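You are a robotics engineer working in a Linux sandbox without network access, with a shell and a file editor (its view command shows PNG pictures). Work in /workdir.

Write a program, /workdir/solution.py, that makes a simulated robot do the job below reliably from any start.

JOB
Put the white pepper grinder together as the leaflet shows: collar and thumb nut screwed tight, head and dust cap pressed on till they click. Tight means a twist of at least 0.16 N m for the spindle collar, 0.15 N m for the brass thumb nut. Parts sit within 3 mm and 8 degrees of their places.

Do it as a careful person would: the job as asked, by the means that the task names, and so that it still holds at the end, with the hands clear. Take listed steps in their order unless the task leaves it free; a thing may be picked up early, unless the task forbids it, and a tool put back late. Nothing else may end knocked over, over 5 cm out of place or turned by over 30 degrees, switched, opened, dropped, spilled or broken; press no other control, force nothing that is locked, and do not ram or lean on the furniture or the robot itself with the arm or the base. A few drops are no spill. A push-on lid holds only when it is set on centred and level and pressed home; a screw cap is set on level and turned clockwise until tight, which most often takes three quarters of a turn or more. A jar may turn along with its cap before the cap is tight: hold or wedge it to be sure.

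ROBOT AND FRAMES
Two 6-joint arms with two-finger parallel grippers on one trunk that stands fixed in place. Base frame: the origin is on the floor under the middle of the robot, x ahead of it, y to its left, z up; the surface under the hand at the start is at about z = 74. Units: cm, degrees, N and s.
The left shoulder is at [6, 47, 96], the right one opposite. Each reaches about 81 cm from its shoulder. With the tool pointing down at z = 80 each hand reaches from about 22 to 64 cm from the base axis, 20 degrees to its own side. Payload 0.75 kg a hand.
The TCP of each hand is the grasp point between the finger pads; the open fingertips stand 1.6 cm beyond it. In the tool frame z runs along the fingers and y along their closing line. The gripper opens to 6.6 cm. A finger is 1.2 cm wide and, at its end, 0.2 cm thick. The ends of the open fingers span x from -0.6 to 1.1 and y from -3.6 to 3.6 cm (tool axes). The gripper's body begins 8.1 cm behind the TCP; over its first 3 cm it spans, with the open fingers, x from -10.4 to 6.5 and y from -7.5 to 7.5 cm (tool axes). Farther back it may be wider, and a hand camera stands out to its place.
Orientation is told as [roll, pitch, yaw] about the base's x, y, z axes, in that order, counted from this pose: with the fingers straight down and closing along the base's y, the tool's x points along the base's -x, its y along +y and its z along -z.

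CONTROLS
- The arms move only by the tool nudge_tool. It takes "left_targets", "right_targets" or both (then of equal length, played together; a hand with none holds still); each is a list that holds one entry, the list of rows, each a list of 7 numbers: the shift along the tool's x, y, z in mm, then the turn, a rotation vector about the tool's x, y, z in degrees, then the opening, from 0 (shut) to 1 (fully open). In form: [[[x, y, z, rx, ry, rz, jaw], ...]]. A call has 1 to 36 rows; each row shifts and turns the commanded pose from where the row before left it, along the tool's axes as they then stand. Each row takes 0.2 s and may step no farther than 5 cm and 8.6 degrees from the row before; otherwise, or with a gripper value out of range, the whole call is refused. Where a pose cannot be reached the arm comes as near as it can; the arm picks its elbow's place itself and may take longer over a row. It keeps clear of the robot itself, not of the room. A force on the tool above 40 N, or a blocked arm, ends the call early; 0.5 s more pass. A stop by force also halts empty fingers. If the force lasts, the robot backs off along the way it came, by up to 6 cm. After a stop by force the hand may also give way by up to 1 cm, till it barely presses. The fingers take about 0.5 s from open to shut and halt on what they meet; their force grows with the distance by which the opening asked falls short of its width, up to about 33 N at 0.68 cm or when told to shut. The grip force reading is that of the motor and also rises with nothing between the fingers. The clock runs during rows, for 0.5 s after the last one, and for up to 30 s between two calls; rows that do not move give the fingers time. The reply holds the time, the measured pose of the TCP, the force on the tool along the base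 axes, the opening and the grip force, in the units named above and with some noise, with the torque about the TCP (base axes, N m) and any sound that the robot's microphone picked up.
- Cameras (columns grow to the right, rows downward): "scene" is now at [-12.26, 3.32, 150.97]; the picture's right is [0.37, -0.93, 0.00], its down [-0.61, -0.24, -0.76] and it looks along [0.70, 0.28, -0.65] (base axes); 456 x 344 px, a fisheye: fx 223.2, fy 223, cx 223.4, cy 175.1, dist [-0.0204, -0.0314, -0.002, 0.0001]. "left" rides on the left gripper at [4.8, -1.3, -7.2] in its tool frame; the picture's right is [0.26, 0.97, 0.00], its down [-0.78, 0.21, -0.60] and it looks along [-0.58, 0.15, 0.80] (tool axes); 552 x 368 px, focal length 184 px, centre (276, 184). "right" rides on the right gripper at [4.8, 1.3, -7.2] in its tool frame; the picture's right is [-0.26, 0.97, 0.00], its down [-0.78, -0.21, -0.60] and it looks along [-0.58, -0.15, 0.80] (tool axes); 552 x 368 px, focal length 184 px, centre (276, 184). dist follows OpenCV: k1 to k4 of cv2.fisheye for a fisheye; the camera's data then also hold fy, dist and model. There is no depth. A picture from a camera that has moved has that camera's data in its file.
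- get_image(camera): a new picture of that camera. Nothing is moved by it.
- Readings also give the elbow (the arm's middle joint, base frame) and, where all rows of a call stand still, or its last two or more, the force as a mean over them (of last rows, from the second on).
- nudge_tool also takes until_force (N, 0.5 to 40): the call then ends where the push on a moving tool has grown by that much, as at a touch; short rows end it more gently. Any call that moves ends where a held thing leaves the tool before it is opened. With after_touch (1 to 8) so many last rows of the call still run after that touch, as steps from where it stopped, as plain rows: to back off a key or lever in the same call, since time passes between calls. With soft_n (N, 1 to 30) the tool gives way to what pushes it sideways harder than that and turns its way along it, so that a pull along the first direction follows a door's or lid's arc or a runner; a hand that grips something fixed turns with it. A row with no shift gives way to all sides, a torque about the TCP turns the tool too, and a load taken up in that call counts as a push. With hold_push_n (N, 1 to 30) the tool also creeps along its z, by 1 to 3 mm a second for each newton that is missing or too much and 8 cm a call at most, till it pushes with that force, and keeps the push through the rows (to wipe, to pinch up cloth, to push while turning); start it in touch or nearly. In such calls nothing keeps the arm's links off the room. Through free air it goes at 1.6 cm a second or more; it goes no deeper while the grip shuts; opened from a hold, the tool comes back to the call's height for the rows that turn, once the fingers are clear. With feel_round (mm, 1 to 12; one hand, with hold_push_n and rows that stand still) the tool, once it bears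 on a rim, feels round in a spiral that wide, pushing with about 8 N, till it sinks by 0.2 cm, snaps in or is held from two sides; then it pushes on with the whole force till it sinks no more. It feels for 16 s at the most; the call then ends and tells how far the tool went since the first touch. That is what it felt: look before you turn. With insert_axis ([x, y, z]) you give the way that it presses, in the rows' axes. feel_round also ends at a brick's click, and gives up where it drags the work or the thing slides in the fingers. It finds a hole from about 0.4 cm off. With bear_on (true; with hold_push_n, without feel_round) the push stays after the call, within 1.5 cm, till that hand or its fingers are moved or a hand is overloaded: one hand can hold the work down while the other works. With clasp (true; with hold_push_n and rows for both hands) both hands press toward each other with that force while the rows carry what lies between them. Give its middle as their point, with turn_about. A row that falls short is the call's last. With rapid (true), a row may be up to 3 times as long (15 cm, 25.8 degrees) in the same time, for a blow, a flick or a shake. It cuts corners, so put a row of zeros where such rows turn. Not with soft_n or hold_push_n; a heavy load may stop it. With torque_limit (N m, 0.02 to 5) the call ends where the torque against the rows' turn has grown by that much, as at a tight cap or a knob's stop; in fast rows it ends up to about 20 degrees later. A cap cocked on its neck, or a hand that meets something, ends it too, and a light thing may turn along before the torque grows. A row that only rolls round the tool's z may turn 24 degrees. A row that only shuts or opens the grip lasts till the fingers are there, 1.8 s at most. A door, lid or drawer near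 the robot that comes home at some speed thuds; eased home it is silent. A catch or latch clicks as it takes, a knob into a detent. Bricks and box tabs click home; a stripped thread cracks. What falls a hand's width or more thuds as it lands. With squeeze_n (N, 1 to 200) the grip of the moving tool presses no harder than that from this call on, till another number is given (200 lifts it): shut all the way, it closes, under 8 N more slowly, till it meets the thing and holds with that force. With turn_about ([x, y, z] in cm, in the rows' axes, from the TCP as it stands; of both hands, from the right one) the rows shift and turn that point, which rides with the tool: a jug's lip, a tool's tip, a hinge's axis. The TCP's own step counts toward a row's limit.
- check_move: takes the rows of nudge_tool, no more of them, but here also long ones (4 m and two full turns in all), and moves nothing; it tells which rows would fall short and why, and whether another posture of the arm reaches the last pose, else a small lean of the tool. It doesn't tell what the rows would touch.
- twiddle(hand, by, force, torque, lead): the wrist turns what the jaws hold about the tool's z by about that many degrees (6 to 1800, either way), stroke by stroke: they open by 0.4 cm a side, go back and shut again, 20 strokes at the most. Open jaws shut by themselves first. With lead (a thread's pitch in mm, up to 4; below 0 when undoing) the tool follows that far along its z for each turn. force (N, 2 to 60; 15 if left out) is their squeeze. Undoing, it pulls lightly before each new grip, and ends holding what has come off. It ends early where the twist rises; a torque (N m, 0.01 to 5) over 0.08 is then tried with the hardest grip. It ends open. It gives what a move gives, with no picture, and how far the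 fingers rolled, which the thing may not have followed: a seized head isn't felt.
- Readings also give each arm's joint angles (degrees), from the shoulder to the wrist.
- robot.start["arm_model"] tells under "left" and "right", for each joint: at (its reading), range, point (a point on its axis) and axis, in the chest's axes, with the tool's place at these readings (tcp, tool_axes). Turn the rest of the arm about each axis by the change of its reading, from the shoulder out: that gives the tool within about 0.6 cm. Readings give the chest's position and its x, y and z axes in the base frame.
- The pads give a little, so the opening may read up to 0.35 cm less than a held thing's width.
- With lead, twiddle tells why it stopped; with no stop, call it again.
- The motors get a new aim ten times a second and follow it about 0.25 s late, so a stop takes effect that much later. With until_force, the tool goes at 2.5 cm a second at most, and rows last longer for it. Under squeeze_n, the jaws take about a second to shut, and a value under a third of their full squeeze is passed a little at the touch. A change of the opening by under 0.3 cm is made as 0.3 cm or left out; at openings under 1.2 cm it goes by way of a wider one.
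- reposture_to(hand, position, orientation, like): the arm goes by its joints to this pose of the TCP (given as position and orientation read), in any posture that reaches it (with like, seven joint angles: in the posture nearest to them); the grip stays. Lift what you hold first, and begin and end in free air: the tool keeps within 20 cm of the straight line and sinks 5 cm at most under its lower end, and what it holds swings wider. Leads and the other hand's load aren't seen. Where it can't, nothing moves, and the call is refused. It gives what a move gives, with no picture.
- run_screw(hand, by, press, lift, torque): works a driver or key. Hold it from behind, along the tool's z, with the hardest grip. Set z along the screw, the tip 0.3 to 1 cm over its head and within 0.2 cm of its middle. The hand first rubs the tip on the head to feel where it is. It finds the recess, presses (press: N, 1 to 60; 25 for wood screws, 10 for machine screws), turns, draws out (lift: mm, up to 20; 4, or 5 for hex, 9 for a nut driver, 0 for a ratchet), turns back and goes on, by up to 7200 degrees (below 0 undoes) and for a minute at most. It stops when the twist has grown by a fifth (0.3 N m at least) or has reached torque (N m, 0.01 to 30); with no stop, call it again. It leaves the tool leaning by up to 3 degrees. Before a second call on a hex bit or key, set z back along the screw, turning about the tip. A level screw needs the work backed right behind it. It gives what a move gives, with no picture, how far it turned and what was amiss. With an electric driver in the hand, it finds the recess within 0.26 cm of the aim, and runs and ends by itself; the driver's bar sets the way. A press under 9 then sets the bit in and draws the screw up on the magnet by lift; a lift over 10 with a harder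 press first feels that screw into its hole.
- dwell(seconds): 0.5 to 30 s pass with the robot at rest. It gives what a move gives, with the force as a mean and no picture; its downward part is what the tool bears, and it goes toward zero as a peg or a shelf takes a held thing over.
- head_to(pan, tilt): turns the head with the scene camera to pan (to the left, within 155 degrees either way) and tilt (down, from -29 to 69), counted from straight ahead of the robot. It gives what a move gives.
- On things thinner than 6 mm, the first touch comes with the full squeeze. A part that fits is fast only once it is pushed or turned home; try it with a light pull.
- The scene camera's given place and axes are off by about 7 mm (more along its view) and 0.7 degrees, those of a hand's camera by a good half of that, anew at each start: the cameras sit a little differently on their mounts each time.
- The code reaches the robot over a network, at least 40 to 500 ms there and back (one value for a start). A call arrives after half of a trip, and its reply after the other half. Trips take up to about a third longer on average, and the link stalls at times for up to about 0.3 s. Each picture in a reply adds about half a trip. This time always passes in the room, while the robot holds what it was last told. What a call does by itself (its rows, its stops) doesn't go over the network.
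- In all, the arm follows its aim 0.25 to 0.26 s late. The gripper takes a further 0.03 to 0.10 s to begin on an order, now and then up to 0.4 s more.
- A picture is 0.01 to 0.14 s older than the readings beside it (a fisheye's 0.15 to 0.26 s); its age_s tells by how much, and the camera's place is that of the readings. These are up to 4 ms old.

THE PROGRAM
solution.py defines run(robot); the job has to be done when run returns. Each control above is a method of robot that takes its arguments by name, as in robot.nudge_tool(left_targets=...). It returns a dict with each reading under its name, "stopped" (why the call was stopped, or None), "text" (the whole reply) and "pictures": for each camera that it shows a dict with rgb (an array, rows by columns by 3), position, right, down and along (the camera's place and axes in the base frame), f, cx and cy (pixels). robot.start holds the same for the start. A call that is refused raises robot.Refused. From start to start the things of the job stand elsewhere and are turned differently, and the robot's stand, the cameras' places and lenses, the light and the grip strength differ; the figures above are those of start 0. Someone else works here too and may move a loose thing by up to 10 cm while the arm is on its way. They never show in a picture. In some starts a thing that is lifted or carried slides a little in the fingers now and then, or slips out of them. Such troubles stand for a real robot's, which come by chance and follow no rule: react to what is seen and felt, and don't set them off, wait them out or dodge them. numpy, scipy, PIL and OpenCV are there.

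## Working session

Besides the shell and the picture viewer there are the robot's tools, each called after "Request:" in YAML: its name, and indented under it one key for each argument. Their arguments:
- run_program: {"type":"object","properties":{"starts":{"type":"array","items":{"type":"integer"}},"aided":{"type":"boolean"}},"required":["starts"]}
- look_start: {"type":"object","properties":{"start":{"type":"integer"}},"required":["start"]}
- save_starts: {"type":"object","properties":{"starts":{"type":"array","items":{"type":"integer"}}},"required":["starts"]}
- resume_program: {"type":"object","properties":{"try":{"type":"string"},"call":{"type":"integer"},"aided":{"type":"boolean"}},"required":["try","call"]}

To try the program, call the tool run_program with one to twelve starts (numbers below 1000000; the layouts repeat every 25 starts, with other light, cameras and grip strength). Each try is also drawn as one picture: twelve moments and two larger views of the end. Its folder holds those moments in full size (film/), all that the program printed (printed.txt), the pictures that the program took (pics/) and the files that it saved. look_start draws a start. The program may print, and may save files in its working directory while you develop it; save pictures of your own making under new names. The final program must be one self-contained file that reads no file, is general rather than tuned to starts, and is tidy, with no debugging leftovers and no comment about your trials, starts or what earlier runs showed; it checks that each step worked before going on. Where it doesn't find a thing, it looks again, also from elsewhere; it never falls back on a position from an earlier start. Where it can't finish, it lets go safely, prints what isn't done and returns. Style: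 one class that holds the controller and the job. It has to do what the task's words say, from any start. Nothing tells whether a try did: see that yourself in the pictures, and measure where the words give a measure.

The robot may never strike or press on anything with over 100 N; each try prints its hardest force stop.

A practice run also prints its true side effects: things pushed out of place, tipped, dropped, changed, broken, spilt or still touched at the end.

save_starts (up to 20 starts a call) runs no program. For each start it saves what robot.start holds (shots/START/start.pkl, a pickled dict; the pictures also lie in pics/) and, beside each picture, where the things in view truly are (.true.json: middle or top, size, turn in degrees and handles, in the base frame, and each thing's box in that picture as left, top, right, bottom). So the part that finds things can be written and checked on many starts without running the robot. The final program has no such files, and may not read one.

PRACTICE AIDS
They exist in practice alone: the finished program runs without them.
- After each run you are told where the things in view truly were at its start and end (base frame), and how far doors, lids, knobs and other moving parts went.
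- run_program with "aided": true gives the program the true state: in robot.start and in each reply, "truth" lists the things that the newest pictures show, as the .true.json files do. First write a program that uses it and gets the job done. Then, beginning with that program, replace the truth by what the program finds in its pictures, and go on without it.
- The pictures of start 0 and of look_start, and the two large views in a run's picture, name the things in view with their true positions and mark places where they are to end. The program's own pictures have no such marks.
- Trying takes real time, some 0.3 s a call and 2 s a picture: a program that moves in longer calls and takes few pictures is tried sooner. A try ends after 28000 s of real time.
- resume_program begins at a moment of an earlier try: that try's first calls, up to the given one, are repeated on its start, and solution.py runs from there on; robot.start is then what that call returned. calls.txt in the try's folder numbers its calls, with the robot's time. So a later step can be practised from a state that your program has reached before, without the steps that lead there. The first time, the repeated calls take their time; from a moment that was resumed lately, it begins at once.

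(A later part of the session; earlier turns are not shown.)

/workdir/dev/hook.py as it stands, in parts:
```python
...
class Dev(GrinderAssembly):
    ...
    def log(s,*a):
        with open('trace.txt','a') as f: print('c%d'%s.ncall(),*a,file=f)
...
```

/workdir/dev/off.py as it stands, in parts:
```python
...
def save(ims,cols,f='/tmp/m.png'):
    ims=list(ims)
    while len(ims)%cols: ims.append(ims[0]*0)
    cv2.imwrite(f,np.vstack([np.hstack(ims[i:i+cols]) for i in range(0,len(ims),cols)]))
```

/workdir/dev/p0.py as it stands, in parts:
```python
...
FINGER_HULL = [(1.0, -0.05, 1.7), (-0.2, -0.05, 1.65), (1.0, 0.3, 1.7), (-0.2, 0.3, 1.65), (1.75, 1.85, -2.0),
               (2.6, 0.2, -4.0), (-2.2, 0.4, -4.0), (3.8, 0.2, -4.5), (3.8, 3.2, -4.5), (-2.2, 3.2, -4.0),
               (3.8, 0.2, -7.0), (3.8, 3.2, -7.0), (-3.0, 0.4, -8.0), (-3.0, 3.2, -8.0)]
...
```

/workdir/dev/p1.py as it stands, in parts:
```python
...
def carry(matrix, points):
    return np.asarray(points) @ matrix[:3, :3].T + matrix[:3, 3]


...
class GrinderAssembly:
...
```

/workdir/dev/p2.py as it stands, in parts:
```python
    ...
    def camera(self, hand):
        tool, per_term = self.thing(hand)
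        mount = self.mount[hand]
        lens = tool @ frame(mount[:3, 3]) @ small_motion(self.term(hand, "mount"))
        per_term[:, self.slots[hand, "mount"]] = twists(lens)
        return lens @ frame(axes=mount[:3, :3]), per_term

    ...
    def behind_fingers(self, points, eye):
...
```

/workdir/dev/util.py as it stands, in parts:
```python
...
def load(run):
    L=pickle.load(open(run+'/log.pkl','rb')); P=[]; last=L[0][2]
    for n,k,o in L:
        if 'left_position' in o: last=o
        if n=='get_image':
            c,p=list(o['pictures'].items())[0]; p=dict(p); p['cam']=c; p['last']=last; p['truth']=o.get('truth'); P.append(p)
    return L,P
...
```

```bash
cd /workdir; cat dev/p3.py
```

```text
    def look(self, hand, seek=()):
        """Takes a picture and updates the parts in it; tells for each that should show whether it did."""
        view = self.picture(hand)
        eye = self.camera(hand)[0][:3, 3]
        distance = {name: np.linalg.norm(self.pose(name)[:3, 3] - eye) for name in self.known()}
        found = {}
        for name in sorted(distance, key=lambda name: (name in ("jar", "spring"), distance[name])):
            fit = distance[name] < 36 and self.measure(view, name)
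            if fit:
                found[name] = fit["quality"] > LEAST_QUALITY.get(name, 0.38) and fit["surprise"] < 25
                if found[name]:
                    self.absorb(*fit["update"])
        for name in seek:
            if name not in self.known():
                found[name] = self.discover(view, name)
        return found

    def discover(self, view, name):
        score, pose = self.spot(view, name)
        if score < LEAST_SCORE.get(name, 0.27):
            return False
        self.assume(name, pose, [0.15, 0.15, 0.02, 0.1, 0.1, 0])
        fit = self.measure(view, name, spread=[0.15, 0.15, 0.02, 0.1, 0.1, 0])
        self.loosen(name, [3, 3, 0, 0, 0, 0])
        if fit:
            self.absorb(*fit["update"])
        return True

    def overview(self, hand, place):
        """Brings a hand's camera over a place on the table."""
        yaw = self.heading(hand, place)
        self.opening[hand] = FULL_OPENING
        for back in (7, 11, 16, 22):
            tool = leaning(np.r_[place[:2], 93] - back * turn([0, 0, yaw])[:, 0], yaw, 18)
            if self.posture(hand, tool) is not None:
                return self.swing(hand, tool)

    def find(self, *names):
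        """Looks for parts from one place after another, first where they were last."""
        places = [self.pose(name)[:2, 3] for name in names if name in self.parent]
        places += [np.array([x, y * side], float) for x, y in SEARCH_PLACES for side in (1, -1)]
        for place in places:
            missing = [name for name in SEARCH_ORDER if name not in self.known() and name not in self.done[1:]]
            if not set(names) & set(missing):
                return
            hand = "left" if place[1] > 0 else "right"
            if not self.held(hand):
                self.park(OTHER[hand])
                self.rise(hand)
                self.overview(hand, place)
                self.look(hand, seek=missing)
        missing = [name for name in names if name not in self.known()]
        if missing:
            raise Trouble(f"the {missing[0]} is nowhere to be seen")

    # --------------------------------------------------------------- handling

    def grip_frame(self, name, yaw, lean, foot=None, tips=None):
        """Tool frame that holds a part which stands upright with its foot at this point."""
        _, height, behind = GRIPS[name]
        foot = self.pose(name)[:3, 3] if foot is None else foot
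        height = (tips or height) + behind * np.cos(lean * RAD) + 0.5 * np.sin(lean * RAD)
        return leaning(foot + [0, 0, height], yaw, lean) @ frame([-PAD_MIDDLE, 0, behind - FINGERTIP])

    def surface(self, name):
        return carry(self.pose(name), np.vstack([circle(radius, height, 12) for radius, height in SHAPES[name]["outline"]]))

    def clearance(self, tool, opening, names, fingers=True):
        """Least distance from the hand to the given parts, and from its body to the trays' rims."""
        boxes = np.array(BODY_BOXES, float)
        lowest = tool[2, 3] + np.minimum(boxes[:, 0] * tool[2, :3], boxes[:, 1] * tool[2, :3]).sum(1).min()
        if fingers:
            finger = np.array(FINGER_BOXES) + [0, opening / 2, 0]
            boxes = np.vstack([boxes, finger, finger * [1, -1, 1]])
        if not names:
            return lowest - TRAY_RIM
        points = carry(inverse(tool), np.vstack([self.surface(name) for name in names]))[:, None]
        outside = np.abs(points - boxes.mean(1)) - np.abs(boxes[:, 1] - boxes[:, 0]) / 2
        distance = np.linalg.norm(outside.clip(0), axis=2) + outside.max(2).clip(None, 0)
        return min(distance.min(), lowest - TRAY_RIM)

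    def posture(self, hand, tool):
        """Joint angles for a tool frame with the forearm unrolled, if the arm need not stretch out for it."""
        heading = self.heading(hand, tool[:3, 3])
        radial = leaning(tool[:3, 3], heading, np.arccos(np.clip(-tool[2, 2], -1, 1)) / RAD)
        joints = np.array([-heading * SIDE[hand], 25, 85, 0, 45, 0])
        for pose in (radial, tool):
            solved = self.solve(hand, pose, joints)
            joints = joints if solved is None else solved
        return solved if solved is not None and solved[2] > 36 and abs(solved[3]) < 100 else None

    def swing(self, hand, tool):
        """Moves by the joints to a tool frame, so that the wrist may pass its straight position."""
        goal = self.posture(hand, tool)
        if goal is None:
            raise Trouble(f"the {hand} hand cannot reach {np.round(tool[:3, 3])}")
        for step in (3.0, 1.5, 1.0):
            way = np.abs((goal - self.joints[hand]) * [1.3, 1.3, 1, 0.5, 0.5, 0.5]).max()
            if not self.follow(hand, np.linspace(self.joints[hand], goal, int(way / step) + 2)[1:]):
                return
        raise Trouble(f"the {hand} arm is blocked")

    def rise(self, hand):
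        """Draws a hand up out of whatever stands on the table."""
        tool = self.tool(hand)
        if tool[2, 3] < 85:
            self.move(hand, shifted(tool, [0, 0, 86 - tool[2, 3]]), step=1.2)

    def park(self, hand):
        tool = leaning([40, 19 * SIDE[hand], 93], -30 * SIDE[hand], 15)
        if np.linalg.norm((self.tool(hand) - tool)[:3, 3]) > 2:
            self.rise(hand)
            self.swing(hand, tool)

    def obstacles(self, name):
        return [other for other in self.known() if self.root(other) != name and self.parent[self.root(other)] is None]

    def choose_grip(self, hand, name, opening):
        """Heading and lean at which the hand reaches a part with most room."""
        foot = self.pose(name)[:3, 3]
        own = [part for part in self.known() if self.root(part) == name]
        options = []
        for rank, lean in enumerate(JAR_LEANS if name == "jar" else LEANS):
            for swing in (0, 15, -15, 30, -30, 45, -45, 60, -60):
                yaw = self.heading(hand, foot) + swing
                tool = self.grip_frame(name, yaw, lean)
                way = [self.before_grip(name, tool, distance) for distance in (0, 2, 4, 7, 10)]
                room = min(self.clearance(pose, opening, self.obstacles(name)) for pose in way)
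                room = min(room, self.clearance(tool, opening, own, fingers=False) + 0.5)
                options.append((abs(swing) / 60 + 0.2 * rank - 2 * min(room, 1.2), room, yaw, lean, way))
        for _, room, yaw, lean, way in sorted(options, key=lambda option: option[0]):
            if room > 0 and all(self.posture(hand, pose) is not None for pose in (way[0], way[-1])):
                return yaw, lean
        raise Trouble(f"the {hand} hand has no way to take the {name}")

    def before_grip(self, name, tool, distance):
        """The jar is approached along the fingers and from above, all else from straight above."""
        return shifted(tool, distance * (unit([0, 0, 0.3] - tool[:3, 2]) if name == "jar" else np.array([0, 0, 1])))

    def hold(self, hand, name):
        """Ties a part that has just been gripped to the tool, centred between the fingers."""
        tool, part = self.tool(hand), self.pose(name)
        axis = unit(part[:3, 2] - tool[:3, 1] * (part[:3, 2] @ tool[:3, 1]))
        height = (tool[:3, 3] - part[:3, 3]) @ part[:3, 2]
        gripped = carry(part, [0, 0, height])
        gripped -= tool[:3, 1] * ((gripped - tool[:3, 3]) @ tool[:3, 1])
        axes = np.c_[np.cross(tool[:3, 1], axis), tool[:3, 1], axis]
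        self.assume(name, frame(gripped - height * axis, axes), [0.15, 0.05, 0.15, 1.0, 3.0, 0], hand)

    def grips(self, hand, name):
        return abs(self.reading[hand + "_grip_width"] - GRIPS[name][0] + 0.2) < 0.45

    def check_grip(self, hand):
        name = self.held(hand)
        if name and self.reading[hand + "_grip_width"] < GRIPS[name][0] - 0.75:
            self.assume(name, frame([*self.pose(name)[:2, 3], TABLE]), [3, 3, 0, 0, 0, 0])
            self.lost.add(name)
            raise Trouble(f"the {name} has slipped out of the hand")

    def take(self, hand, name):
        """Closes in on a part, seeing at each stage that it is still there, and grips it."""
        opening = min(FULL_OPENING, GRIPS[name][0] + 2.0)
        yaw, lean = self.choose_grip(hand, name, opening)
        self.opening[hand] = opening
        self.swing(hand, self.before_grip(name, self.grip_frame(name, yaw, lean), 10))
        if not self.look(hand).get(name):
            return False
        for distance, step, within in ((6, 1.5, None), (2.8, 1.0, 0.4), (0, 0.4, 0.15)):
            self.move(hand, self.before_grip(name, self.grip_frame(name, yaw, lean), distance), step, within)
            if not self.look(hand).get(name, True):
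                return False
        self.set_opening(hand, 0)
        if not self.grips(hand, name):
            self.set_opening(hand, opening)
            return False
        self.hold(hand, name)
        return True

    def fetch(self, name):
        """Gets a part into the nearer hand, looking for it anew whenever it is not where it was."""
        for _ in range(6):
            if self.parent.get(name) in HANDS:
                break
            self.find(name)
            hand = "left" if self.pose(name)[1, 3] > 0 else "right"
            if name == "jar" or np.linalg.norm((self.pose(name)[:3, 3] - self.tool(OTHER[hand])[:3, 3])[:2]) < 24:
                self.park(OTHER[hand])
            if np.linalg.norm((self.pose(name)[:3, 3] - self.tool(hand)[:3, 3])[:2]) > 20:
                self.park(hand)
            if not self.take(hand, name):
                self.lost.add(name)
                self.move(hand, self.before_grip(name, self.tool(hand), 5), step=1.0)
        if self.parent.get(name) not in HANDS:
            raise Trouble(f"the {name} cannot be picked up")
        return self.parent[name]

    def upright(self, hand, name, foot, yaw=None):
        """Pose and offset with which move() sets a held part upright at this foot point."""
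        offset = inverse(self.tool(hand)) @ self.pose(name)
        if yaw is None:
            across = self.tool(hand)[:3, 1]
            yaw = np.arctan2(-across[0], across[1]) / RAD
        across = offset[:3, :3].T @ [0, 1, 0]
        offset = offset @ frame(axes=turn([0, 0, np.arctan2(-across[0], across[1]) / RAD]))
        return frame(foot, turn([0, 0, yaw])), offset

    def bring(self, hand, name, foot, yaw=None, step=1.5, within=None):
        pose, offset = self.upright(hand, name, foot, yaw)
        self.move(hand, pose, step, within, offset)

    def transport(self, hand, name, goal):
        """Carries a part to over a place, as low as the things on the way allow."""
        start, yaw = self.pose(name)[:3, 3], self.heading(hand, goal)
        pose, offset = self.upright(hand, name, start)
        first = np.arctan2(pose[1, 0], pose[0, 0]) / RAD
        others = self.obstacles(name)
        surfaces = np.vstack([self.surface(other) for other in others] + [[0, 0, 0]])
        for height in np.arange(TRAY_RIM + 0.7, 93, 1.0):
            feet = np.linspace([*start[:2], height], [*goal[:2], height], 12)
            room = min(self.clearance(frame(foot, turn([0, 0, angle])) @ inverse(offset), GRIPS[name][0], others)
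                       for foot, angle in zip(feet[1:], np.linspace(first, yaw, 12)[1:]))
            tall = surfaces[surfaces[:, 2] > height - 0.8]
            near = np.linalg.norm(tall[:, None, :2] - feet[1:, :2], axis=2) < SHAPES[name]["patch"][0] + 1
            if room > 1 and not near.any():
                break
        self.bring(hand, name, feet[0], step=0.6, within=0.4)
        self.bring(hand, name, feet[-1], yaw, step=1.2)

    def sync(self, hand):
        """Makes the commanded pose the one that is read."""
        self.aim[hand] = self.read_pose(hand)
        self.call("reposture_to", hand=hand, position=self.reading[hand + "_position"],
                  orientation=self.reading[hand + "_orientation"], like=self.reading[hand + "_joint angles"])

    def press(self, hand, force, joints=None):
        """Aims the joints so that the hand stays at these angles, or where it is, and presses straight down."""
        joints = self.joints[hand] if joints is None else joints
        tool, per_joint, _ = self.calibrated(hand, joints)
        levers = -(per_joint[2] + np.cross(per_joint[3:].T, tool[:3, 3])[:, 2]) / RAD / 100
        middle, half = self.play[hand]
        aimed = joints - middle + force * levers / STIFFNESS
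        aimed[1] += half[1] * np.sign(force)
        path = np.linspace(self.joints_for(hand, self.aim[hand], joints), aimed, 3)[1:]
        return self.send(hand, [self.chain(hand, joints)[0] for joints in path])

    def roll(self, hand, angle, step=7.5, **options):
        """Rolls the wrist, clockwise from above for a positive angle."""
        count = int(np.ceil(abs(angle) / step))
        start = self.aim[hand]
        return self.send(hand, [start @ frame(axes=turn([0, 0, angle * (i + 1) / count])) for i in range(count)], **options)
```

```bash
cd /workdir; cat dev/p4.py; cat dev/hook.py dev/build.py dev/full.py
```

```text
    # -------------------------------------------------------------- the stack

    def on_axis(self, height):
        return carry(self.pose("jar"), [0, 0, height])

    def in_stack(self, name):
        """Where a part's foot is in the jar's frame."""
        return carry(inverse(self.pose("jar")), self.pose(name)[:3, 3])

    def stack_top(self):
        return JAR_TOP if "collar" not in self.done else SPINDLE_TOP + (0.55 if "nut" in self.done else 0)

    def stand_jar(self, spread=0.3):
        """Takes the jar as standing on the table, near where it was thought to be."""
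        self.assume("jar", frame([*self.pose("jar")[:2, 3], TABLE]), [spread, spread, 0.02, 0.1, 0.1, 0])

    def sees_stack(self, hand):
        return any(seen for name, seen in self.look(hand).items() if self.root(name) == "jar")

    def side_frame(self, hand, height, lean, back):
        """Tool frame that points at the jar's axis from the side."""
        yaw = -75 * SIDE[hand]
        return leaning(self.on_axis(height) - back * turn([0, 0, yaw])[:, 0], yaw, lean)

    def watch(self, hand):
        """Stations a hand so that its camera sees the stack from the side."""
        tool = self.side_frame(hand, 12.5, 60, 10)
        if np.linalg.norm((self.tool(hand) - tool)[:3, 3]) > 2:
            self.opening[hand] = FULL_OPENING
            self.park(hand)
            self.swing(hand, tool)
        for spread in (0.4, 1.0):
            if self.sees_stack(hand):
                return
            self.stand_jar(spread)
        if not self.sees_stack(hand):
            self.lost.add("jar")
            raise Trouble("the jar is not where it was")

    def place_jar(self):
        """Has the jar stand where both hands can work on it."""
        if "jar" in self.known() and not self.parent["jar"] and np.linalg.norm(self.on_axis(0) - WORK_SPOT) < 2.5:
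            return
        hand = self.fetch("jar")
        self.transport(hand, "jar", WORK_SPOT)
        self.loosen("jar", SLIDE)
        self.look(hand)
        self.bring(hand, "jar", WORK_SPOT + [0, 0, 0.8], step=0.4, within=0.25)
        self.lower(hand, "jar", WORK_SPOT - [0, 0, 0.4])
        self.stand_jar()
        self.press(hand, 0)
        self.set_opening(hand, FULL_OPENING)
        self.look(hand)
        self.move(hand, self.before_grip("jar", self.tool(hand), 9), step=0.8)
        standing = self.sees_stack(hand)
        self.park(hand)
        if not standing:
            self.lost.add("jar")
            raise Trouble("the jar is not seen standing")

    def lower(self, hand, name, foot):
        pose, offset = self.upright(hand, name, foot)
        return self.follow(hand, self.path(hand, pose, 0.25, offset), learn=False)

    def see_held(self, hand, name):
        """Looks at a held part from both sides, allowing for more and more of a slide in the fingers."""
        for slide in (0.15, 1, 2.5):
            self.loosen(name, slide * SLIDE)
            if any([self.look(each).get(name) for each in (hand, OTHER[hand])]):
                return

    def align(self, hand, name):
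        """Holds a part just over the stack, on its axis."""
        for _ in range(4):
            self.bring(hand, name, self.on_axis(self.stack_top() + 0.45), step=0.5, within=0.08)
            self.see_held(hand, name)
            if np.hypot(*self.in_stack(name)[:2]) < 0.09:
                return

    def slide_on(self, hand, name):
        """Lowers a part over the stack to where it rests; tells whether it got there."""
        rest = HEIGHTS[name][0]
        stages = [self.stack_top() - 0.8] if self.stack_top() - rest > 1.5 else []
        for height in stages + [rest - 0.15]:
            self.lower(hand, name, self.on_axis(height))
            if self.in_stack(name)[2] > max(height, rest) + 0.35:
                self.lower(hand, name, self.on_axis(height - 0.2))
            if self.in_stack(name)[2] > max(height, rest) + 0.35:
                return False
        return True

    def snap(self, hand, name, since):
        """Presses a held part down, harder and harder, until it clicks."""
        for force in (5, 9, 13, 17, 21, 25, 29):
            if any("snap" in sound or "click" in sound for sound in self.sounds[since:]):
                return True
            pose, offset = self.upright(hand, name, self.on_axis(self.in_stack(name)[2]))
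            self.press(hand, force, self.solve(hand, pose, self.joints[hand], offset))
        return any("snap" in sound or "click" in sound for sound in self.sounds[since:])

    def set_on(self, hand, name):
        """Carries a held part over the stack, sets it on and lets go."""
        if np.hypot(*self.in_stack(name)[:2]) > 3:
            beside = self.on_axis(self.stack_top() + 1.8) + [8, 11 * SIDE[hand], 0]
            self.transport(hand, name, beside)
            self.watch(OTHER[hand])
            self.bring(hand, name, beside)
            self.loosen(name, SLIDE)
            self.look(hand)
        for _ in range(4):
            self.bring(hand, name, self.on_axis(self.stack_top() + 1.8), self.heading(hand, self.on_axis(0)), step=1.0)
            self.loosen(name, SLIDE)
            self.see_held(hand, name)
            self.align(hand, name)
            since = len(self.sounds)
            if self.slide_on(hand, name) and (name not in SNAP_FITS or self.snap(hand, name, since)):
                break
            self.bring(hand, name, self.on_axis(self.stack_top() + 0.6), step=0.4)
            self.stand_jar()
        else:
            raise Trouble(f"the {name} does not go on")
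        self.press(hand, 0)
        height = HEIGHTS[name][name in SNAP_FITS]
        self.assume(name, self.pose("jar") @ frame([0, 0, height]), [0.06, 0.06, 0.2, 1.5, 1.5, 0], "jar")
        self.set_opening(hand, min(FULL_OPENING, GRIPS[name][0] + 2.0))
        self.stand_jar()
        self.draw_up(hand)
        self.check_place(hand, name, height)

    def draw_up(self, hand):
        """Lifts the open fingers straight up, clear of the stack."""
        tool = self.tool(hand)
        self.move(hand, shifted(tool, [0, 0, max(0, self.on_axis(SPINDLE_TOP + 3.8)[2] - tool[2, 3])]), step=0.7)

    def check_place(self, hand, name, height):
        for spread in (0.1, 0.4, 0.8):
            self.loosen(name, [0, 0, spread, 0, 0, 0])
            if any([self.look(each).get(name) for each in (hand, OTHER[hand])]):
                if abs(self.in_stack(name)[2] - height) < 0.3:
                    return
                raise Trouble(f"the {name} is not seated")
        self.assume(name, frame(self.on_axis(0) + [5, 5 * SIDE[hand], 0]), [3, 3, 0, 0, 0, 0])
        self.lost.add(name)
        raise Trouble(f"the {name} is not on the grinder")

    # --------------------------------------------------------------- screwing

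    def hold_jar(self, hand):
        self.watch(hand)
        for back, rise, step in ((8, 2, 1.5), (4.4, 0.8, 0.7)):
            self.move(hand, self.side_frame(hand, 6.3 + rise, 85, back), step)
            self.look(hand)
        self.move(hand, self.side_frame(hand, 6.4, 85, 0.9), step=0.4, within=0.2)
        self.set_opening(hand, 0)
        if not self.grips(hand, "jar"):
            raise Trouble("the jar cannot be held")
        self.press(hand, 4)

    def free_jar(self, hand):
        self.press(hand, 0)
        self.set_opening(hand, FULL_OPENING)
        self.stand_jar()
        self.move(hand, shifted(self.tool(hand) @ frame([0, 0, -7]), [0, 0, 1.5]), step=0.7)
        self.move(hand, self.side_frame(hand, 12.5, 60, 10), step=1.5)

    def screwing_frame(self, hand, name, rise, offset):
        """Upright tool frame round a part, at the heading that the hand has."""
        across = self.tool(hand)[:3, 1]
        tcp = self.pose(name)[:3, 3] + [0, 0, GRIPS[name][1] + FINGERTIP + rise]
        return leaning(tcp, np.arctan2(-across[0], across[1]) / RAD, 0) @ frame([-offset, 0, 0])

    def twist(self, hand):
        return self.reading[hand + "_torque"][2]

    def tighten(self, hand, name, idle, room):
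        """Turns on in small steps till the twist is firm; gives the highest twist that two steps in a row had."""
        twists, peak = [0], 0
        for count in range(min(16, int(room / 3))):
            self.roll(hand, 3)
            if not self.grips(hand, name):
                break
            twists.append(self.twist(hand) - idle)
            peak = max(peak, min(twists[-2:]))
            if peak > FIRM_TWIST or (count > 4 and max(twists[-4:]) < 0.06):
                break
        return peak

    def screw(self, hand, name):
        """Screws a part down stroke by stroke while the other hand holds the jar."""
        stroke, most = THREADS[name]
        opening = min(FULL_OPENING, GRIPS[name][0] + 1.8)
        first = 160 if hand == "left" else 160 - stroke
        self.hold_jar(OTHER[hand])
        self.move(hand, self.screwing_frame(hand, name, 1.6, 0.1), step=1.0)
        turned, idle, peaks = 0, [0.05], []
        while not peaks or (peaks[-1] < FIRM_TWIST and sum(peak > LEAST_TWIST for peak in peaks) < 3):
            if turned > most or len(peaks) > 12:
                raise Trouble(f"the {name} does not get tight")
            self.roll(hand, SIDE[hand] * (self.joints[hand][5] - first))
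            self.loosen("jar", [0.1, 0.1, 0.02, 0.1, 0.1, 0])
            self.loosen(name, [0, 0, 0.1, 0, 0, 0])
            self.look(hand)
            seating = bool(peaks) and peaks[-1] > 0.08
            self.move(hand, self.screwing_frame(hand, name, 0, PAD_MIDDLE if seating else 0.15), step=0.4, within=0.12)
            self.press(hand, 0)
            self.set_opening(hand, 0)
            if self.grips(hand, name):
                self.press(hand, 3)
                if seating or self.roll(hand, stroke, step=6, torque_limit=0.12) or self.twist(hand) > np.median(idle) + 0.1:
                    room = stroke + 12 - abs(self.joints[hand][5] - first)
                    peaks.append(self.tighten(hand, name, np.median(idle), room))
                else:
                    idle.append(self.twist(hand))
            turned += max(30, abs(self.joints[hand][5] - first))
            self.press(hand, 0)
            self.set_opening(hand, opening)
        self.loosen(name, [0, 0, 0.15, 0, 0, 0])
        self.draw_up(hand)
        self.free_jar(OTHER[hand])
        self.check_place(hand, name, HEIGHTS[name][1])

    # ---------------------------------------------------------------- the job

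    def wake(self):
        for hand in HANDS:
            self.sync(hand)
        for hand in HANDS:
            self.overview(hand, np.array([55, 24 * SIDE[hand]]))
            self.calibrate_mount(self.picture(hand))

    def fit(self, name):
        """One step of the leaflet."""
        self.place_jar()
        if name == "jar":
            return
        hand = "left" if name not in self.parent or self.pose(name)[1, 3] > 0 else "right"
        if self.parent.get(name) != "jar":
            hand = self.fetch(name)
            self.set_on(hand, name)
        if name in THREADS:
            self.screw(hand, name)
        self.park(hand)

    def clear_hands(self):
        """Lets go of the stack and draws back from it; a part in the hand is kept."""
        for hand in sorted(HANDS, key=lambda hand: self.tool(hand)[2, 2]):
            tool = self.tool(hand)
            near = "jar" in self.parent and np.linalg.norm((tool[:3, 3] - self.on_axis(0))[:2]) < 7
            if not self.held(hand):
                self.press(hand, 0)
                self.set_opening(hand, FULL_OPENING)
                if near and tool[2, 2] > -0.4:
                    self.free_jar(hand)
                elif near:
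                    self.draw_up(hand)
                self.park(hand)

    def assemble(self):
        self.wake()
        self.find(*SHAPES)
        for name in SHAPES:
            for attempt in range(5):
                try:
                    self.fit(name)
                    break
                except Trouble as trouble:
                    print(f"{name}: {trouble}")
                    self.clear_hands()
            else:
                break
            self.done.append(name)
        for hand in HANDS:
            self.park(hand)
        print("Not done:", [name for name in SHAPES if name not in self.done])

import pickle, time
np.set_printoptions(precision=2, suppress=True, linewidth=200)
class Logged:
    def __init__(s, robot):
        s.r = robot; s.start = robot.start; s.Refused = robot.Refused; s.log = [('start', {}, robot.start)]; s.truth = {}; s.note(robot.start)
    def note(s, o):
        for t in o.get('truth') or []: s.truth[t['name']] = t
    def __getattr__(s, n):
        def f(**k):
            o = getattr(s.r, n)(**k); s.log.append((n, k, o)); s.note(o); return o
        return f
    def save(s):
        pickle.dump(s.log, open('log.pkl', 'wb'))
NAMES={'spindle collar':'collar','ring burr':'ring','cone burr':'cone','coil spring':'spring','grinder head':'head','brass thumb nut':'nut','dust cap':'cap','white pepper jar':'jar'}
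class Dev(GrinderAssembly):
    pics=0; base=0
    def true(s,n):
        for k,t in s.robot.truth.items():
            if NAMES.get(k)==n: return np.r_[t['centre'][:2],t['foot_top_z'][0]],t['tilt'],t['yaw'],t['foot_top_z'][1]
    def picture(s,hand):
        s.view=super().picture(hand); s.view['fits']={}; return s.view
    def measure(s,view,name,pose=None,spread=None):
        f=super().measure(view,name,pose,spread)
        if f and pose is None: view['fits'][name]=f
        return f
    def look(s,hand,seek=()):
        f=super().look(hand,seek); s.shot(s.view)
        s.log('look',hand,'v%d'%(s.pics-1),' '.join('%s%s %.2f/%.0f'%('' if f.get(n) else '!',n,x['quality'],x['surprise']) for n,x in s.view['fits'].items())); return f
    def spot(s,view,name):
        o=super().spot(view,name); t=s.true(name); s.log('spot',name,'%.2f'%o[0],o[1] is not None and o[1][:3,3],t and t[:2]); return o
    def log(s,*a):
        with open('trace.txt','a') as f: print('c%d'%s.ncall(),*a,file=f)
    def rel(s,n):
        a,b=s.true(n),s.true('jar')
        return (a[0]-b[0],a[1],'jar',b[0],b[1]) if a and b else None
    def call(s,control,**k):
        o=super().call(control,**k); e=s.extra()
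        if e or o['stopped']: s.log('EVENT',control,[x for x in k if x.endswith('targets')],e,o['left_force'],o['right_force'])
        return o
    def fit(s,n):
        s.check(n+str(s.ncall()),False); s.log('=== FIT',n); super().fit(n); s.log('=== DONE',n,s.rel(n))
    def take(s,h,n):
        o=super().take(h,n); t=s.true(n); s.log('take',h,n,o,s.reading[h+'_grip_width'],s.reading[h+'_grip_force'],s.pose(n)[:3,3],t and t[:2]); return o
    def choose_grip(s,*a):
        o=super().choose_grip(*a); s.log('grip',a[:2],np.array(o[:2])); return o
    def align(s,h,n):
        super().align(h,n); s.log('aligned',n,s.in_stack(n),s.rel(n))
    def lower(s,h,n,foot):
        o=super().lower(h,n,foot); s.log('lower',n,'to %.2f'%(foot[2]-74),s.in_stack(n),s.reading[h+'_force']); return o
    def snap(s,h,n,since):
        c=s.ncall(); o=super().snap(h,n,since); s.log('snap',n,o,s.ncall()-c,s.in_stack(n),s.reading[h+'_force']); s.note('%s:snap%d'%(n,s.ncall()-c) if o else n+':NOSNAP'); return o
    def check_place(s,h,n,z):
        try: super().check_place(h,n,z)
        finally: s.log('place',n,z,s.in_stack(n),s.rel(n))
    def note(s,t): s.__dict__.setdefault('notes',[]).append(t)
    def tighten(s,h,n,idle,room):
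        c=len(s.robot.log); p=super().tighten(h,n,idle,room)
        s.log('tighten',n,'idle %.2f peak %.2f'%(idle,p),[(o[h+'_torque'][2],o[OTHER[h]+'_torque'][2],o[h+'_grip_width']) for _,_,o in s.robot.log[c:]]); s.note('%s:%.2f'%(n,p)); return p
    def screwing_frame(s,h,n,*a):
        a1,b=s.true(n),s.true('jar'); s.log('stroke',n,s.in_stack(n),s.rel(n),a1 and b and (a1[2]-b[2]+180)%360-180); return super().screwing_frame(h,n,*a)
    def shot(s,v):
        sc=2; im=cv2.resize(np.clip(v['rgb'],0,255).astype('u1')[...,::-1],None,fx=sc,fy=sc,interpolation=cv2.INTER_CUBIC)
        for n in s.known():
            if np.linalg.norm(s.relation(v['hand'],n)[0][:3,3])>36: continue
            X,_=s.edges(v,n,s.pose(n))
            if len(X):
                for u in (project(v,carry(s.relation(v['hand'],n)[0],X))[0]+.5)*sc: im[int(u[1]),int(u[0])]=(0,255,255)
        im=im[::-1,::-1].copy()
        txt='%d %s c%d '%(s.pics,v['hand'],s.ncall())+' '.join('%s %.2f/%.0f'%(n,f['quality'],f['surprise']) for n,f in v.get('fits',{}).items())
        cv2.putText(im,txt,(160,190),0,.55,(0,255,0),1); cv2.imwrite('v%03d.jpg'%s.pics,im,[cv2.IMWRITE_JPEG_QUALITY,93]); s.pics+=1
    def ncall(s): return s.base+len(s.robot.log)-1
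    def check(s,tag,say=True):
        d={k:v for k,v in s.__dict__.items() if k not in('robot','view')}; d['base']=s.ncall()
        pickle.dump((d,s.robot.truth),open('ck_%s.pkl'%tag,'wb'))
        if say: print('CK',tag,s.ncall())
    @staticmethod
    def restore(r,path):
        g=Dev.__new__(Dev); d,t=pickle.load(open('/workdir/runs/'+path,'rb')); g.__dict__.update(d); g.robot=r; r.truth={**t,**r.truth}; return g
    def report(s,tag,*names):
        o=s.reading; out=[tag,'c%d v%d'%(s.ncall(),s.pics-1)]
        for n in names:
            P=s.pose(n); t=s.true(n); out.append('%s est %s tilt %s true %s %s yaw %s'%(n,P[:3,3],np.round(P[:2,2]/RAD,1),t[0],t[1],t[2]) if t else n+' ?')
        print(*out)
    def state_line(s,h):
        o=s.reading; print('  ',h[0],'tcp',s.tool(h)[:3,3],'F',o[h+'_force'],'T',o[h+'_torque'],'w',o[h+'_grip_width'],o[h+'_grip_force'],'stop',o['stopped'],s.extra())
    def extra(s):
        return [l for l in s.reading['text'].split('\n') if not l.startswith(('left_','right_','time:','chest','head pan','left joints','right joints'))]
import sys,os
D='/workdir/dev/'
rd=lambda n: open(D+n+'.py').read()
core=rd('p1').replace('#@SHAPES\n',rd('p0')+'\n')+''.join(rd(p) for p in ('p2','p3','p4') if os.path.exists(D+p+'.py'))
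open(D+'core.py','w').write(core)
if len(sys.argv)>1:
    open('/workdir/solution.py','w').write(core+(rd('tail') if sys.argv[1]=='final' else rd('hook')+''.join(rd(a) for a in sys.argv[1:])))
def run(robot):
    r = Logged(robot); g = Dev(r)
    try: g.assemble()
    finally:
        r.log=[(n,k,{a:b for a,b in o.items() if a!='pictures'} if i>40 else o) for i,(n,k,o) in enumerate(r.log)]; r.save()
        print(*getattr(g,'notes',[]),'grip',max(o.get('left_grip_force',0) for _,_,o in r.log))
```

```bash
cd /workdir; sed -n '/FIT spring/,$p' runs/026_start53/trace.txt | head -70 | cut -c1-220; ls runs/026_start53 | head -5; ls runs/026_start53 | wc -l
```

```text
c156 === FIT spring
c156 grip ('left', 'spring') [-9.64 20.  ]
c158 look left v34 cone 0.77/0 spring 0.34/2
c160 look left v35 cone 0.77/0 spring 0.42/1
c164 look left v36 cone 0.82/0 spring 0.44/0
c166 look left v37 cone 0.77/0 spring 0.43/1
c167 take left spring True 1.16 26.0 [53.81 38.76 74.4 ] (array([54.4, 38.3, 74.4]), 1)
c170 look right v38 collar 0.48/2 head 0.68/0 jar 0.40/0
c172 look left v39 collar 0.52/1 ring 0.81/0
c174 look left v40 collar 0.51/1
c175 look right v41 collar 0.52/0 head 0.53/4 spring 0.49/5 jar 0.40/0
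c180 look left v42 collar 0.53/1 !jar 0.08/0
c181 look right v43 collar 0.55/0 head 0.56/4 spring 0.44/1 jar 0.39/0
c181 aligned spring [ 0.03 -0.02 15.56] (array([-0.2,  0.3, 15.2]), 2, 'jar', array([33.9, -0.8, 74. ]), 0)
c182 lower spring to 14.19 [ 0.3  -0.52 15.17] [5.7, -9.0, 14.3]
c183 lower spring to 13.99 [ 0.18 -0.11 14.25] [1.5, -5.3, 7.6]
c184 lower spring to 11.17 [ 0.18 -0.29 11.74] [2.2, -4.9, 9.4]
c185 lower spring to 10.97 [ 0.22 -0.29 11.73] [-0.6, 0.6, 9.4]
c188 look left v44 collar 0.54/0
c189 look right v45 collar 0.53/1 head 0.55/3 !spring 0.24/1 jar 0.39/0
c190 look left v46 collar 0.54/1
c191 look right v47 collar 0.53/1 head 0.54/3 !spring 0.30/1 jar 0.40/0
c192 look left v48 collar 0.52/0
c193 look right v49 collar 0.54/0 head 0.55/4 !spring 0.00/10 jar 0.41/0
c198 look left v50 collar 0.52/1 !jar 0.07/0
c199 look right v51 collar 0.56/0 head 0.54/2 !spring 0.00/4 jar 0.42/0
c200 look left v52 collar 0.52/1 !jar 0.07/0
c201 look right v53 collar 0.57/0 head 0.54/3 !spring 0.00/7 jar 0.44/0
c202 look left v54 collar 0.51/0 !jar 0.05/0
c203 look right v55 collar 0.55/0 head 0.54/3 !spring 0.00/7 jar 0.42/0
c205 look left v56 collar 0.52/0 !jar 0.06/0
c206 look right v57 collar 0.57/0 head 0.57/4 spring 0.41/0 jar 0.42/0
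c206 aligned spring [-0.    0.   15.58] (array([-0.3,  0.5, 15. ]), 11, 'jar', array([33.9, -0.8, 74. ]), 1)
c207 lower spring to 14.20 [ 0.22 -0.14 15.41] [7.6, -11.4, 4.8]
c208 lower spring to 14.00 [ 0.17 -0.34 15.41] [-0.5, 1.2, 13.0]
c211 look left v58 collar 0.53/0
c212 look right v59 collar 0.54/1 head 0.55/2 jar 0.42/0
c213 look left v60 collar 0.54/0
c214 look right v61 collar 0.56/0 head 0.56/2 jar 0.39/0
c215 look left v62 collar 0.52/0
c216 look right v63 collar 0.55/1 head 0.56/3 jar 0.44/0
c219 look left v64 collar 0.53/0
c220 look right v65 collar 0.56/0 head 0.58/3 jar 0.42/0
c221 look left v66 collar 0.54/0
c222 look right v67 collar 0.54/0 head 0.58/3 jar 0.39/0
c223 look left v68 collar 0.54/0
c224 look right v69 collar 0.54/0 head 0.60/3 jar 0.39/0
c224 aligned spring [ 0.03 -0.07 15.53] (array([-0.2,  0.4, 14.8]), 17, 'jar', array([33.9, -0.9, 74. ]), 0)
c225 lower spring to 14.20 [ 0.19 -0.2  14.63] [1.6, -4.9, 9.0]
c226 lower spring to 14.00 [ 0.21 -0.21 14.59] [3.4, -3.6, 10.3]
c229 look left v70 collar 0.52/0
c230 look right v71 collar 0.56/1 head 0.57/2 jar 0.42/0
c231 look left v72 collar 0.56/0
c232 look right v73 collar 0.55/1 head 0.58/2 jar 0.43/0
c233 look left v74 collar 0.53/0
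c234 look right v75 collar 0.54/1 head 0.58/2 jar 0.42/0
c236 look left v76 collar 0.55/0
c237 look right v77 collar 0.56/1 head 0.59/2 jar 0.37/0
c238 look left v78 collar 0.55/0
c239 look right v79 collar 0.55/1 head 0.60/2 jar 0.42/0
c240 look left v80 collar 0.54/0
c241 look right v81 collar 0.54/0 head 0.60/2 jar 0.40/0
c241 aligned spring [ 0.    0.01 15.38] (array([-0.3,  0.5, 14.7]), 17, 'jar', array([33.9, -0.8, 74. ]), 0)
c242 lower spring to 14.20 [ 0.21 -0.31 15.43] [0.1, 0.3, 13.5]
c243 lower spring to 14.00 [ 0.33 -0.43 15.45] [0.6, 0.3, 14.1]
c247 === FIT spring
c249 look left v82 collar 0.54/0
c250 look right v83 collar 0.43/1 head 0.74/0 nut 0.81/0 jar 0.25/0
c251 look left v84 collar 0.56/0
c252 look right v85 collar 0.39/1 head 0.74/0 nut 0.79/0 jar 0.28/0
calls.txt
ck_collar42.pkl
ck_jar18.pkl
ck_spring156.pkl
ck_spring247.pkl
385
```

```bash
cd /workdir; cat dev/vm.py; python dev/vm.py 026_start53 2 0.7 37 42 43 41
```

```text
import cv2,sys,numpy as np
# vm.py run cols scale idx...
run,cols,sc=sys.argv[1],int(sys.argv[2]),float(sys.argv[3]); ims=[]
for i in sys.argv[4:]:
    im=cv2.imread('/workdir/runs/%s/v%03d.jpg'%(run,int(i)))[170:,150:1000]; ims.append(cv2.resize(im,None,fx=sc,fy=sc,interpolation=cv2.INTER_AREA) if sc!=1 else im)
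while len(ims)%cols: ims.append(ims[0]*0)
cv2.imwrite('/tmp/m.png',np.vstack([np.hstack(ims[i:i+cols]) for i in range(0,len(ims),cols)]))
```

View /tmp/m.png

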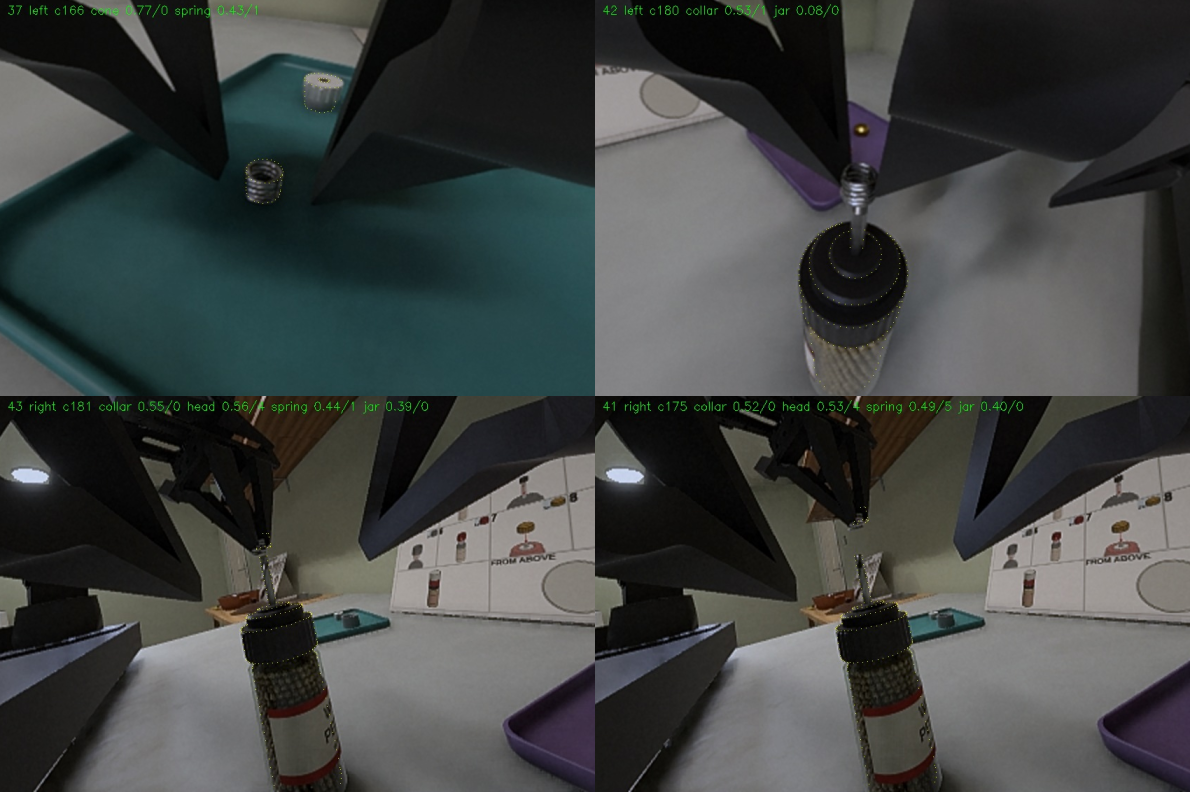

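```bash
cd /workdir; python -c "
import cv2,numpy as np
o=[]
for i,(x,y) in ((37,(527,430)),(39,(527,430)),(42,(527,450)),(43,(527,400))):
    im=cv2.imread('runs/026_start53/v%03d.jpg'%i)[y-80:y+100,x-70:x+70]; o.append(cv2.resize(im,None,fx=2.6,fy=2.6,interpolation=cv2.INTER_CUBIC))
cv2.imwrite('/tmp/m.png',np.hstack(o))
"; cat dev/off.py; ls runs/026_start53/pics | head -5; ls runs/026_start53/pics | wc -l
```

```text
import sys,pickle,time,os; sys.path.insert(0,'/workdir/dev'); os.system('python /workdir/dev/build.py')
from core import *
np.set_printoptions(precision=2, suppress=True, linewidth=200)
NAMES={'spindle collar':'collar','ring burr':'ring','cone burr':'cone','coil spring':'spring','grinder head':'head','brass thumb nut':'nut','dust cap':'cap','white pepper jar':'jar'}
class Fake:
    def get_image(s,camera): return s.next
def replay(run):
    L=pickle.load(open(run+'/log.pkl','rb')); f=Fake(); f.start=L[0][2]; g=GrinderAssembly(f); T={}
    for n,k,o in L:
        for t in o.get('truth') or []:
            if t['name'] in NAMES: T.setdefault(NAMES[t['name']],np.r_[t['centre'][:2],t['foot_top_z'][0]])
    def gen():
        for n,k,o in L[1:]:
            if n=='get_image':
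                f.next=o
                if k['camera']!='scene': yield g.picture(k['camera'])
            elif 'left_position' in o:
                g.reading=o
                for h in HANDS: g.joints[h]=g.read_joints(h,g.read_pose(h))
    return g,T,gen()
def draw(g,v,sc=2,names=None):
    im=cv2.resize(np.clip(v['rgb'],0,255).astype('u1')[...,::-1],None,fx=sc,fy=sc,interpolation=cv2.INTER_CUBIC)
    for n in names or g.parent:
        X,_=g.edges(v,n,g.pose(n))
        if len(X):
            for u in (project(v,carry(g.relation(v['hand'],n)[0],X))[0]+.5)*sc: im[int(u[1]),int(u[0])]=(0,255,255)
    return im[::-1,::-1].copy()
def save(ims,cols,f='/tmp/m.png'):
    ims=list(ims)
    while len(ims)%cols: ims.append(ims[0]*0)
    cv2.imwrite(f,np.vstack([np.hstack(ims[i:i+cols]) for i in range(0,len(ims),cols)]))
000_left.json
000_left.png
000_right.json
000_right.png
000_scene.json
750
```

View /tmp/m.png

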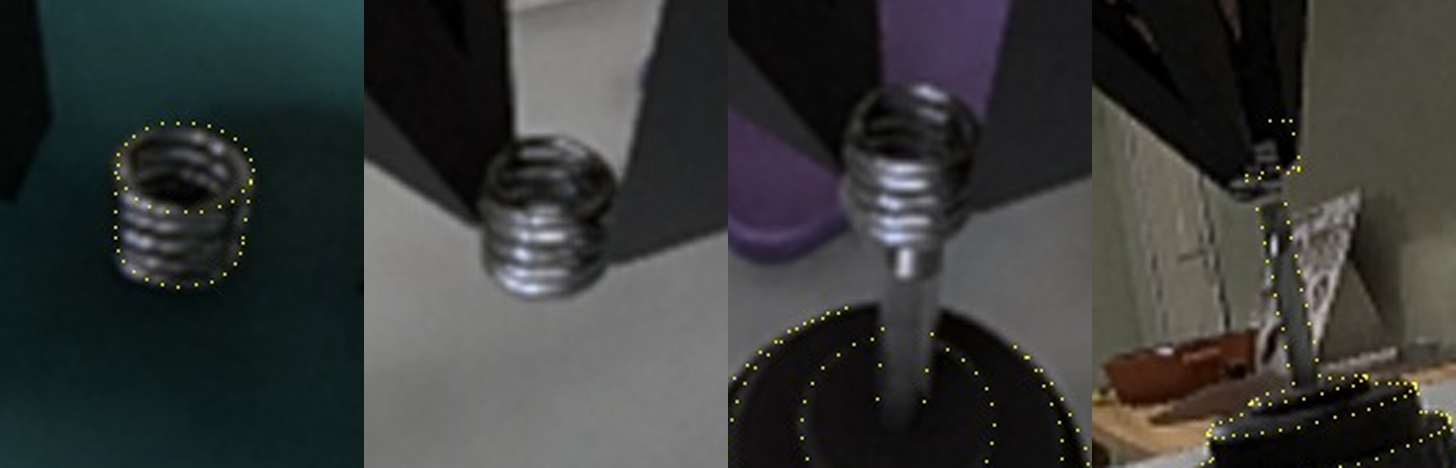

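```bash
cd /workdir; cat > dev/t6.py <<'E'
from off import *
import glob,json
d,t=pickle.load(open('runs/026_start53/ck_spring156.pkl','rb'))
g=GrinderAssembly.__new__(GrinderAssembly); g.__dict__.update(d)
g.finger=ConvexHull(FINGER_HULL).equations
L=pickle.load(open('runs/026_start53/log.pkl','rb'))
fs=sorted(glob.glob('runs/026_start53/pics/*.png')); print(fs[35:50])
ims=[]
for vi,w in ((39,1.16),(37,3.3),(34,3.3),(2,6.6)):
    im=cv2.imread('runs/026_start53/v%03d.jpg'%vi)[::-1,::-1].copy()
    im=np.clip(255*(im/255.)**.6,0,255).astype('u1')
    h='left' if vi!=2 else 'left'
    cam=g.camera(h)[0]
    g.reading=dict(g.reading); g.reading['left_grip_width']=w
    uu=np.mgrid[0:368,0:552][::-1].reshape(2,-1).T
    P=carry(cam,np.c_[(uu-[275.5,183.5])/184,np.ones(len(uu))]*13)
    m=g.behind_fingers(P,cam[:3,3]).reshape(368,552).astype('u1')
    m=cv2.resize(m,None,fx=2,fy=2,interpolation=0)
    cv2.drawContours(im,cv2.findContours(m,0,1)[0],-1,(0,0,255),1)
    ims.append(im[::-1,::-1][:520,200:900])
save(ims,2)
E
python dev/t6.py
```

```text
['runs/026_start53/pics/150_left.png', 'runs/026_start53/pics/163_left.png', 'runs/026_start53/pics/187_left.png', 'runs/026_start53/pics/188_right.png', 'runs/026_start53/pics/191_left.png', 'runs/026_start53/pics/194_left.png', 'runs/026_start53/pics/198_left.png', 'runs/026_start53/pics/200_left.png', 'runs/026_start53/pics/205_right.png', 'runs/026_start53/pics/207_left.png', 'runs/026_start53/pics/209_left.png', 'runs/026_start53/pics/210_right.png', 'runs/026_start53/pics/215_left.png', 'runs/026_start53/pics/216_right.png', 'runs/026_start53/pics/224_left.png']
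```

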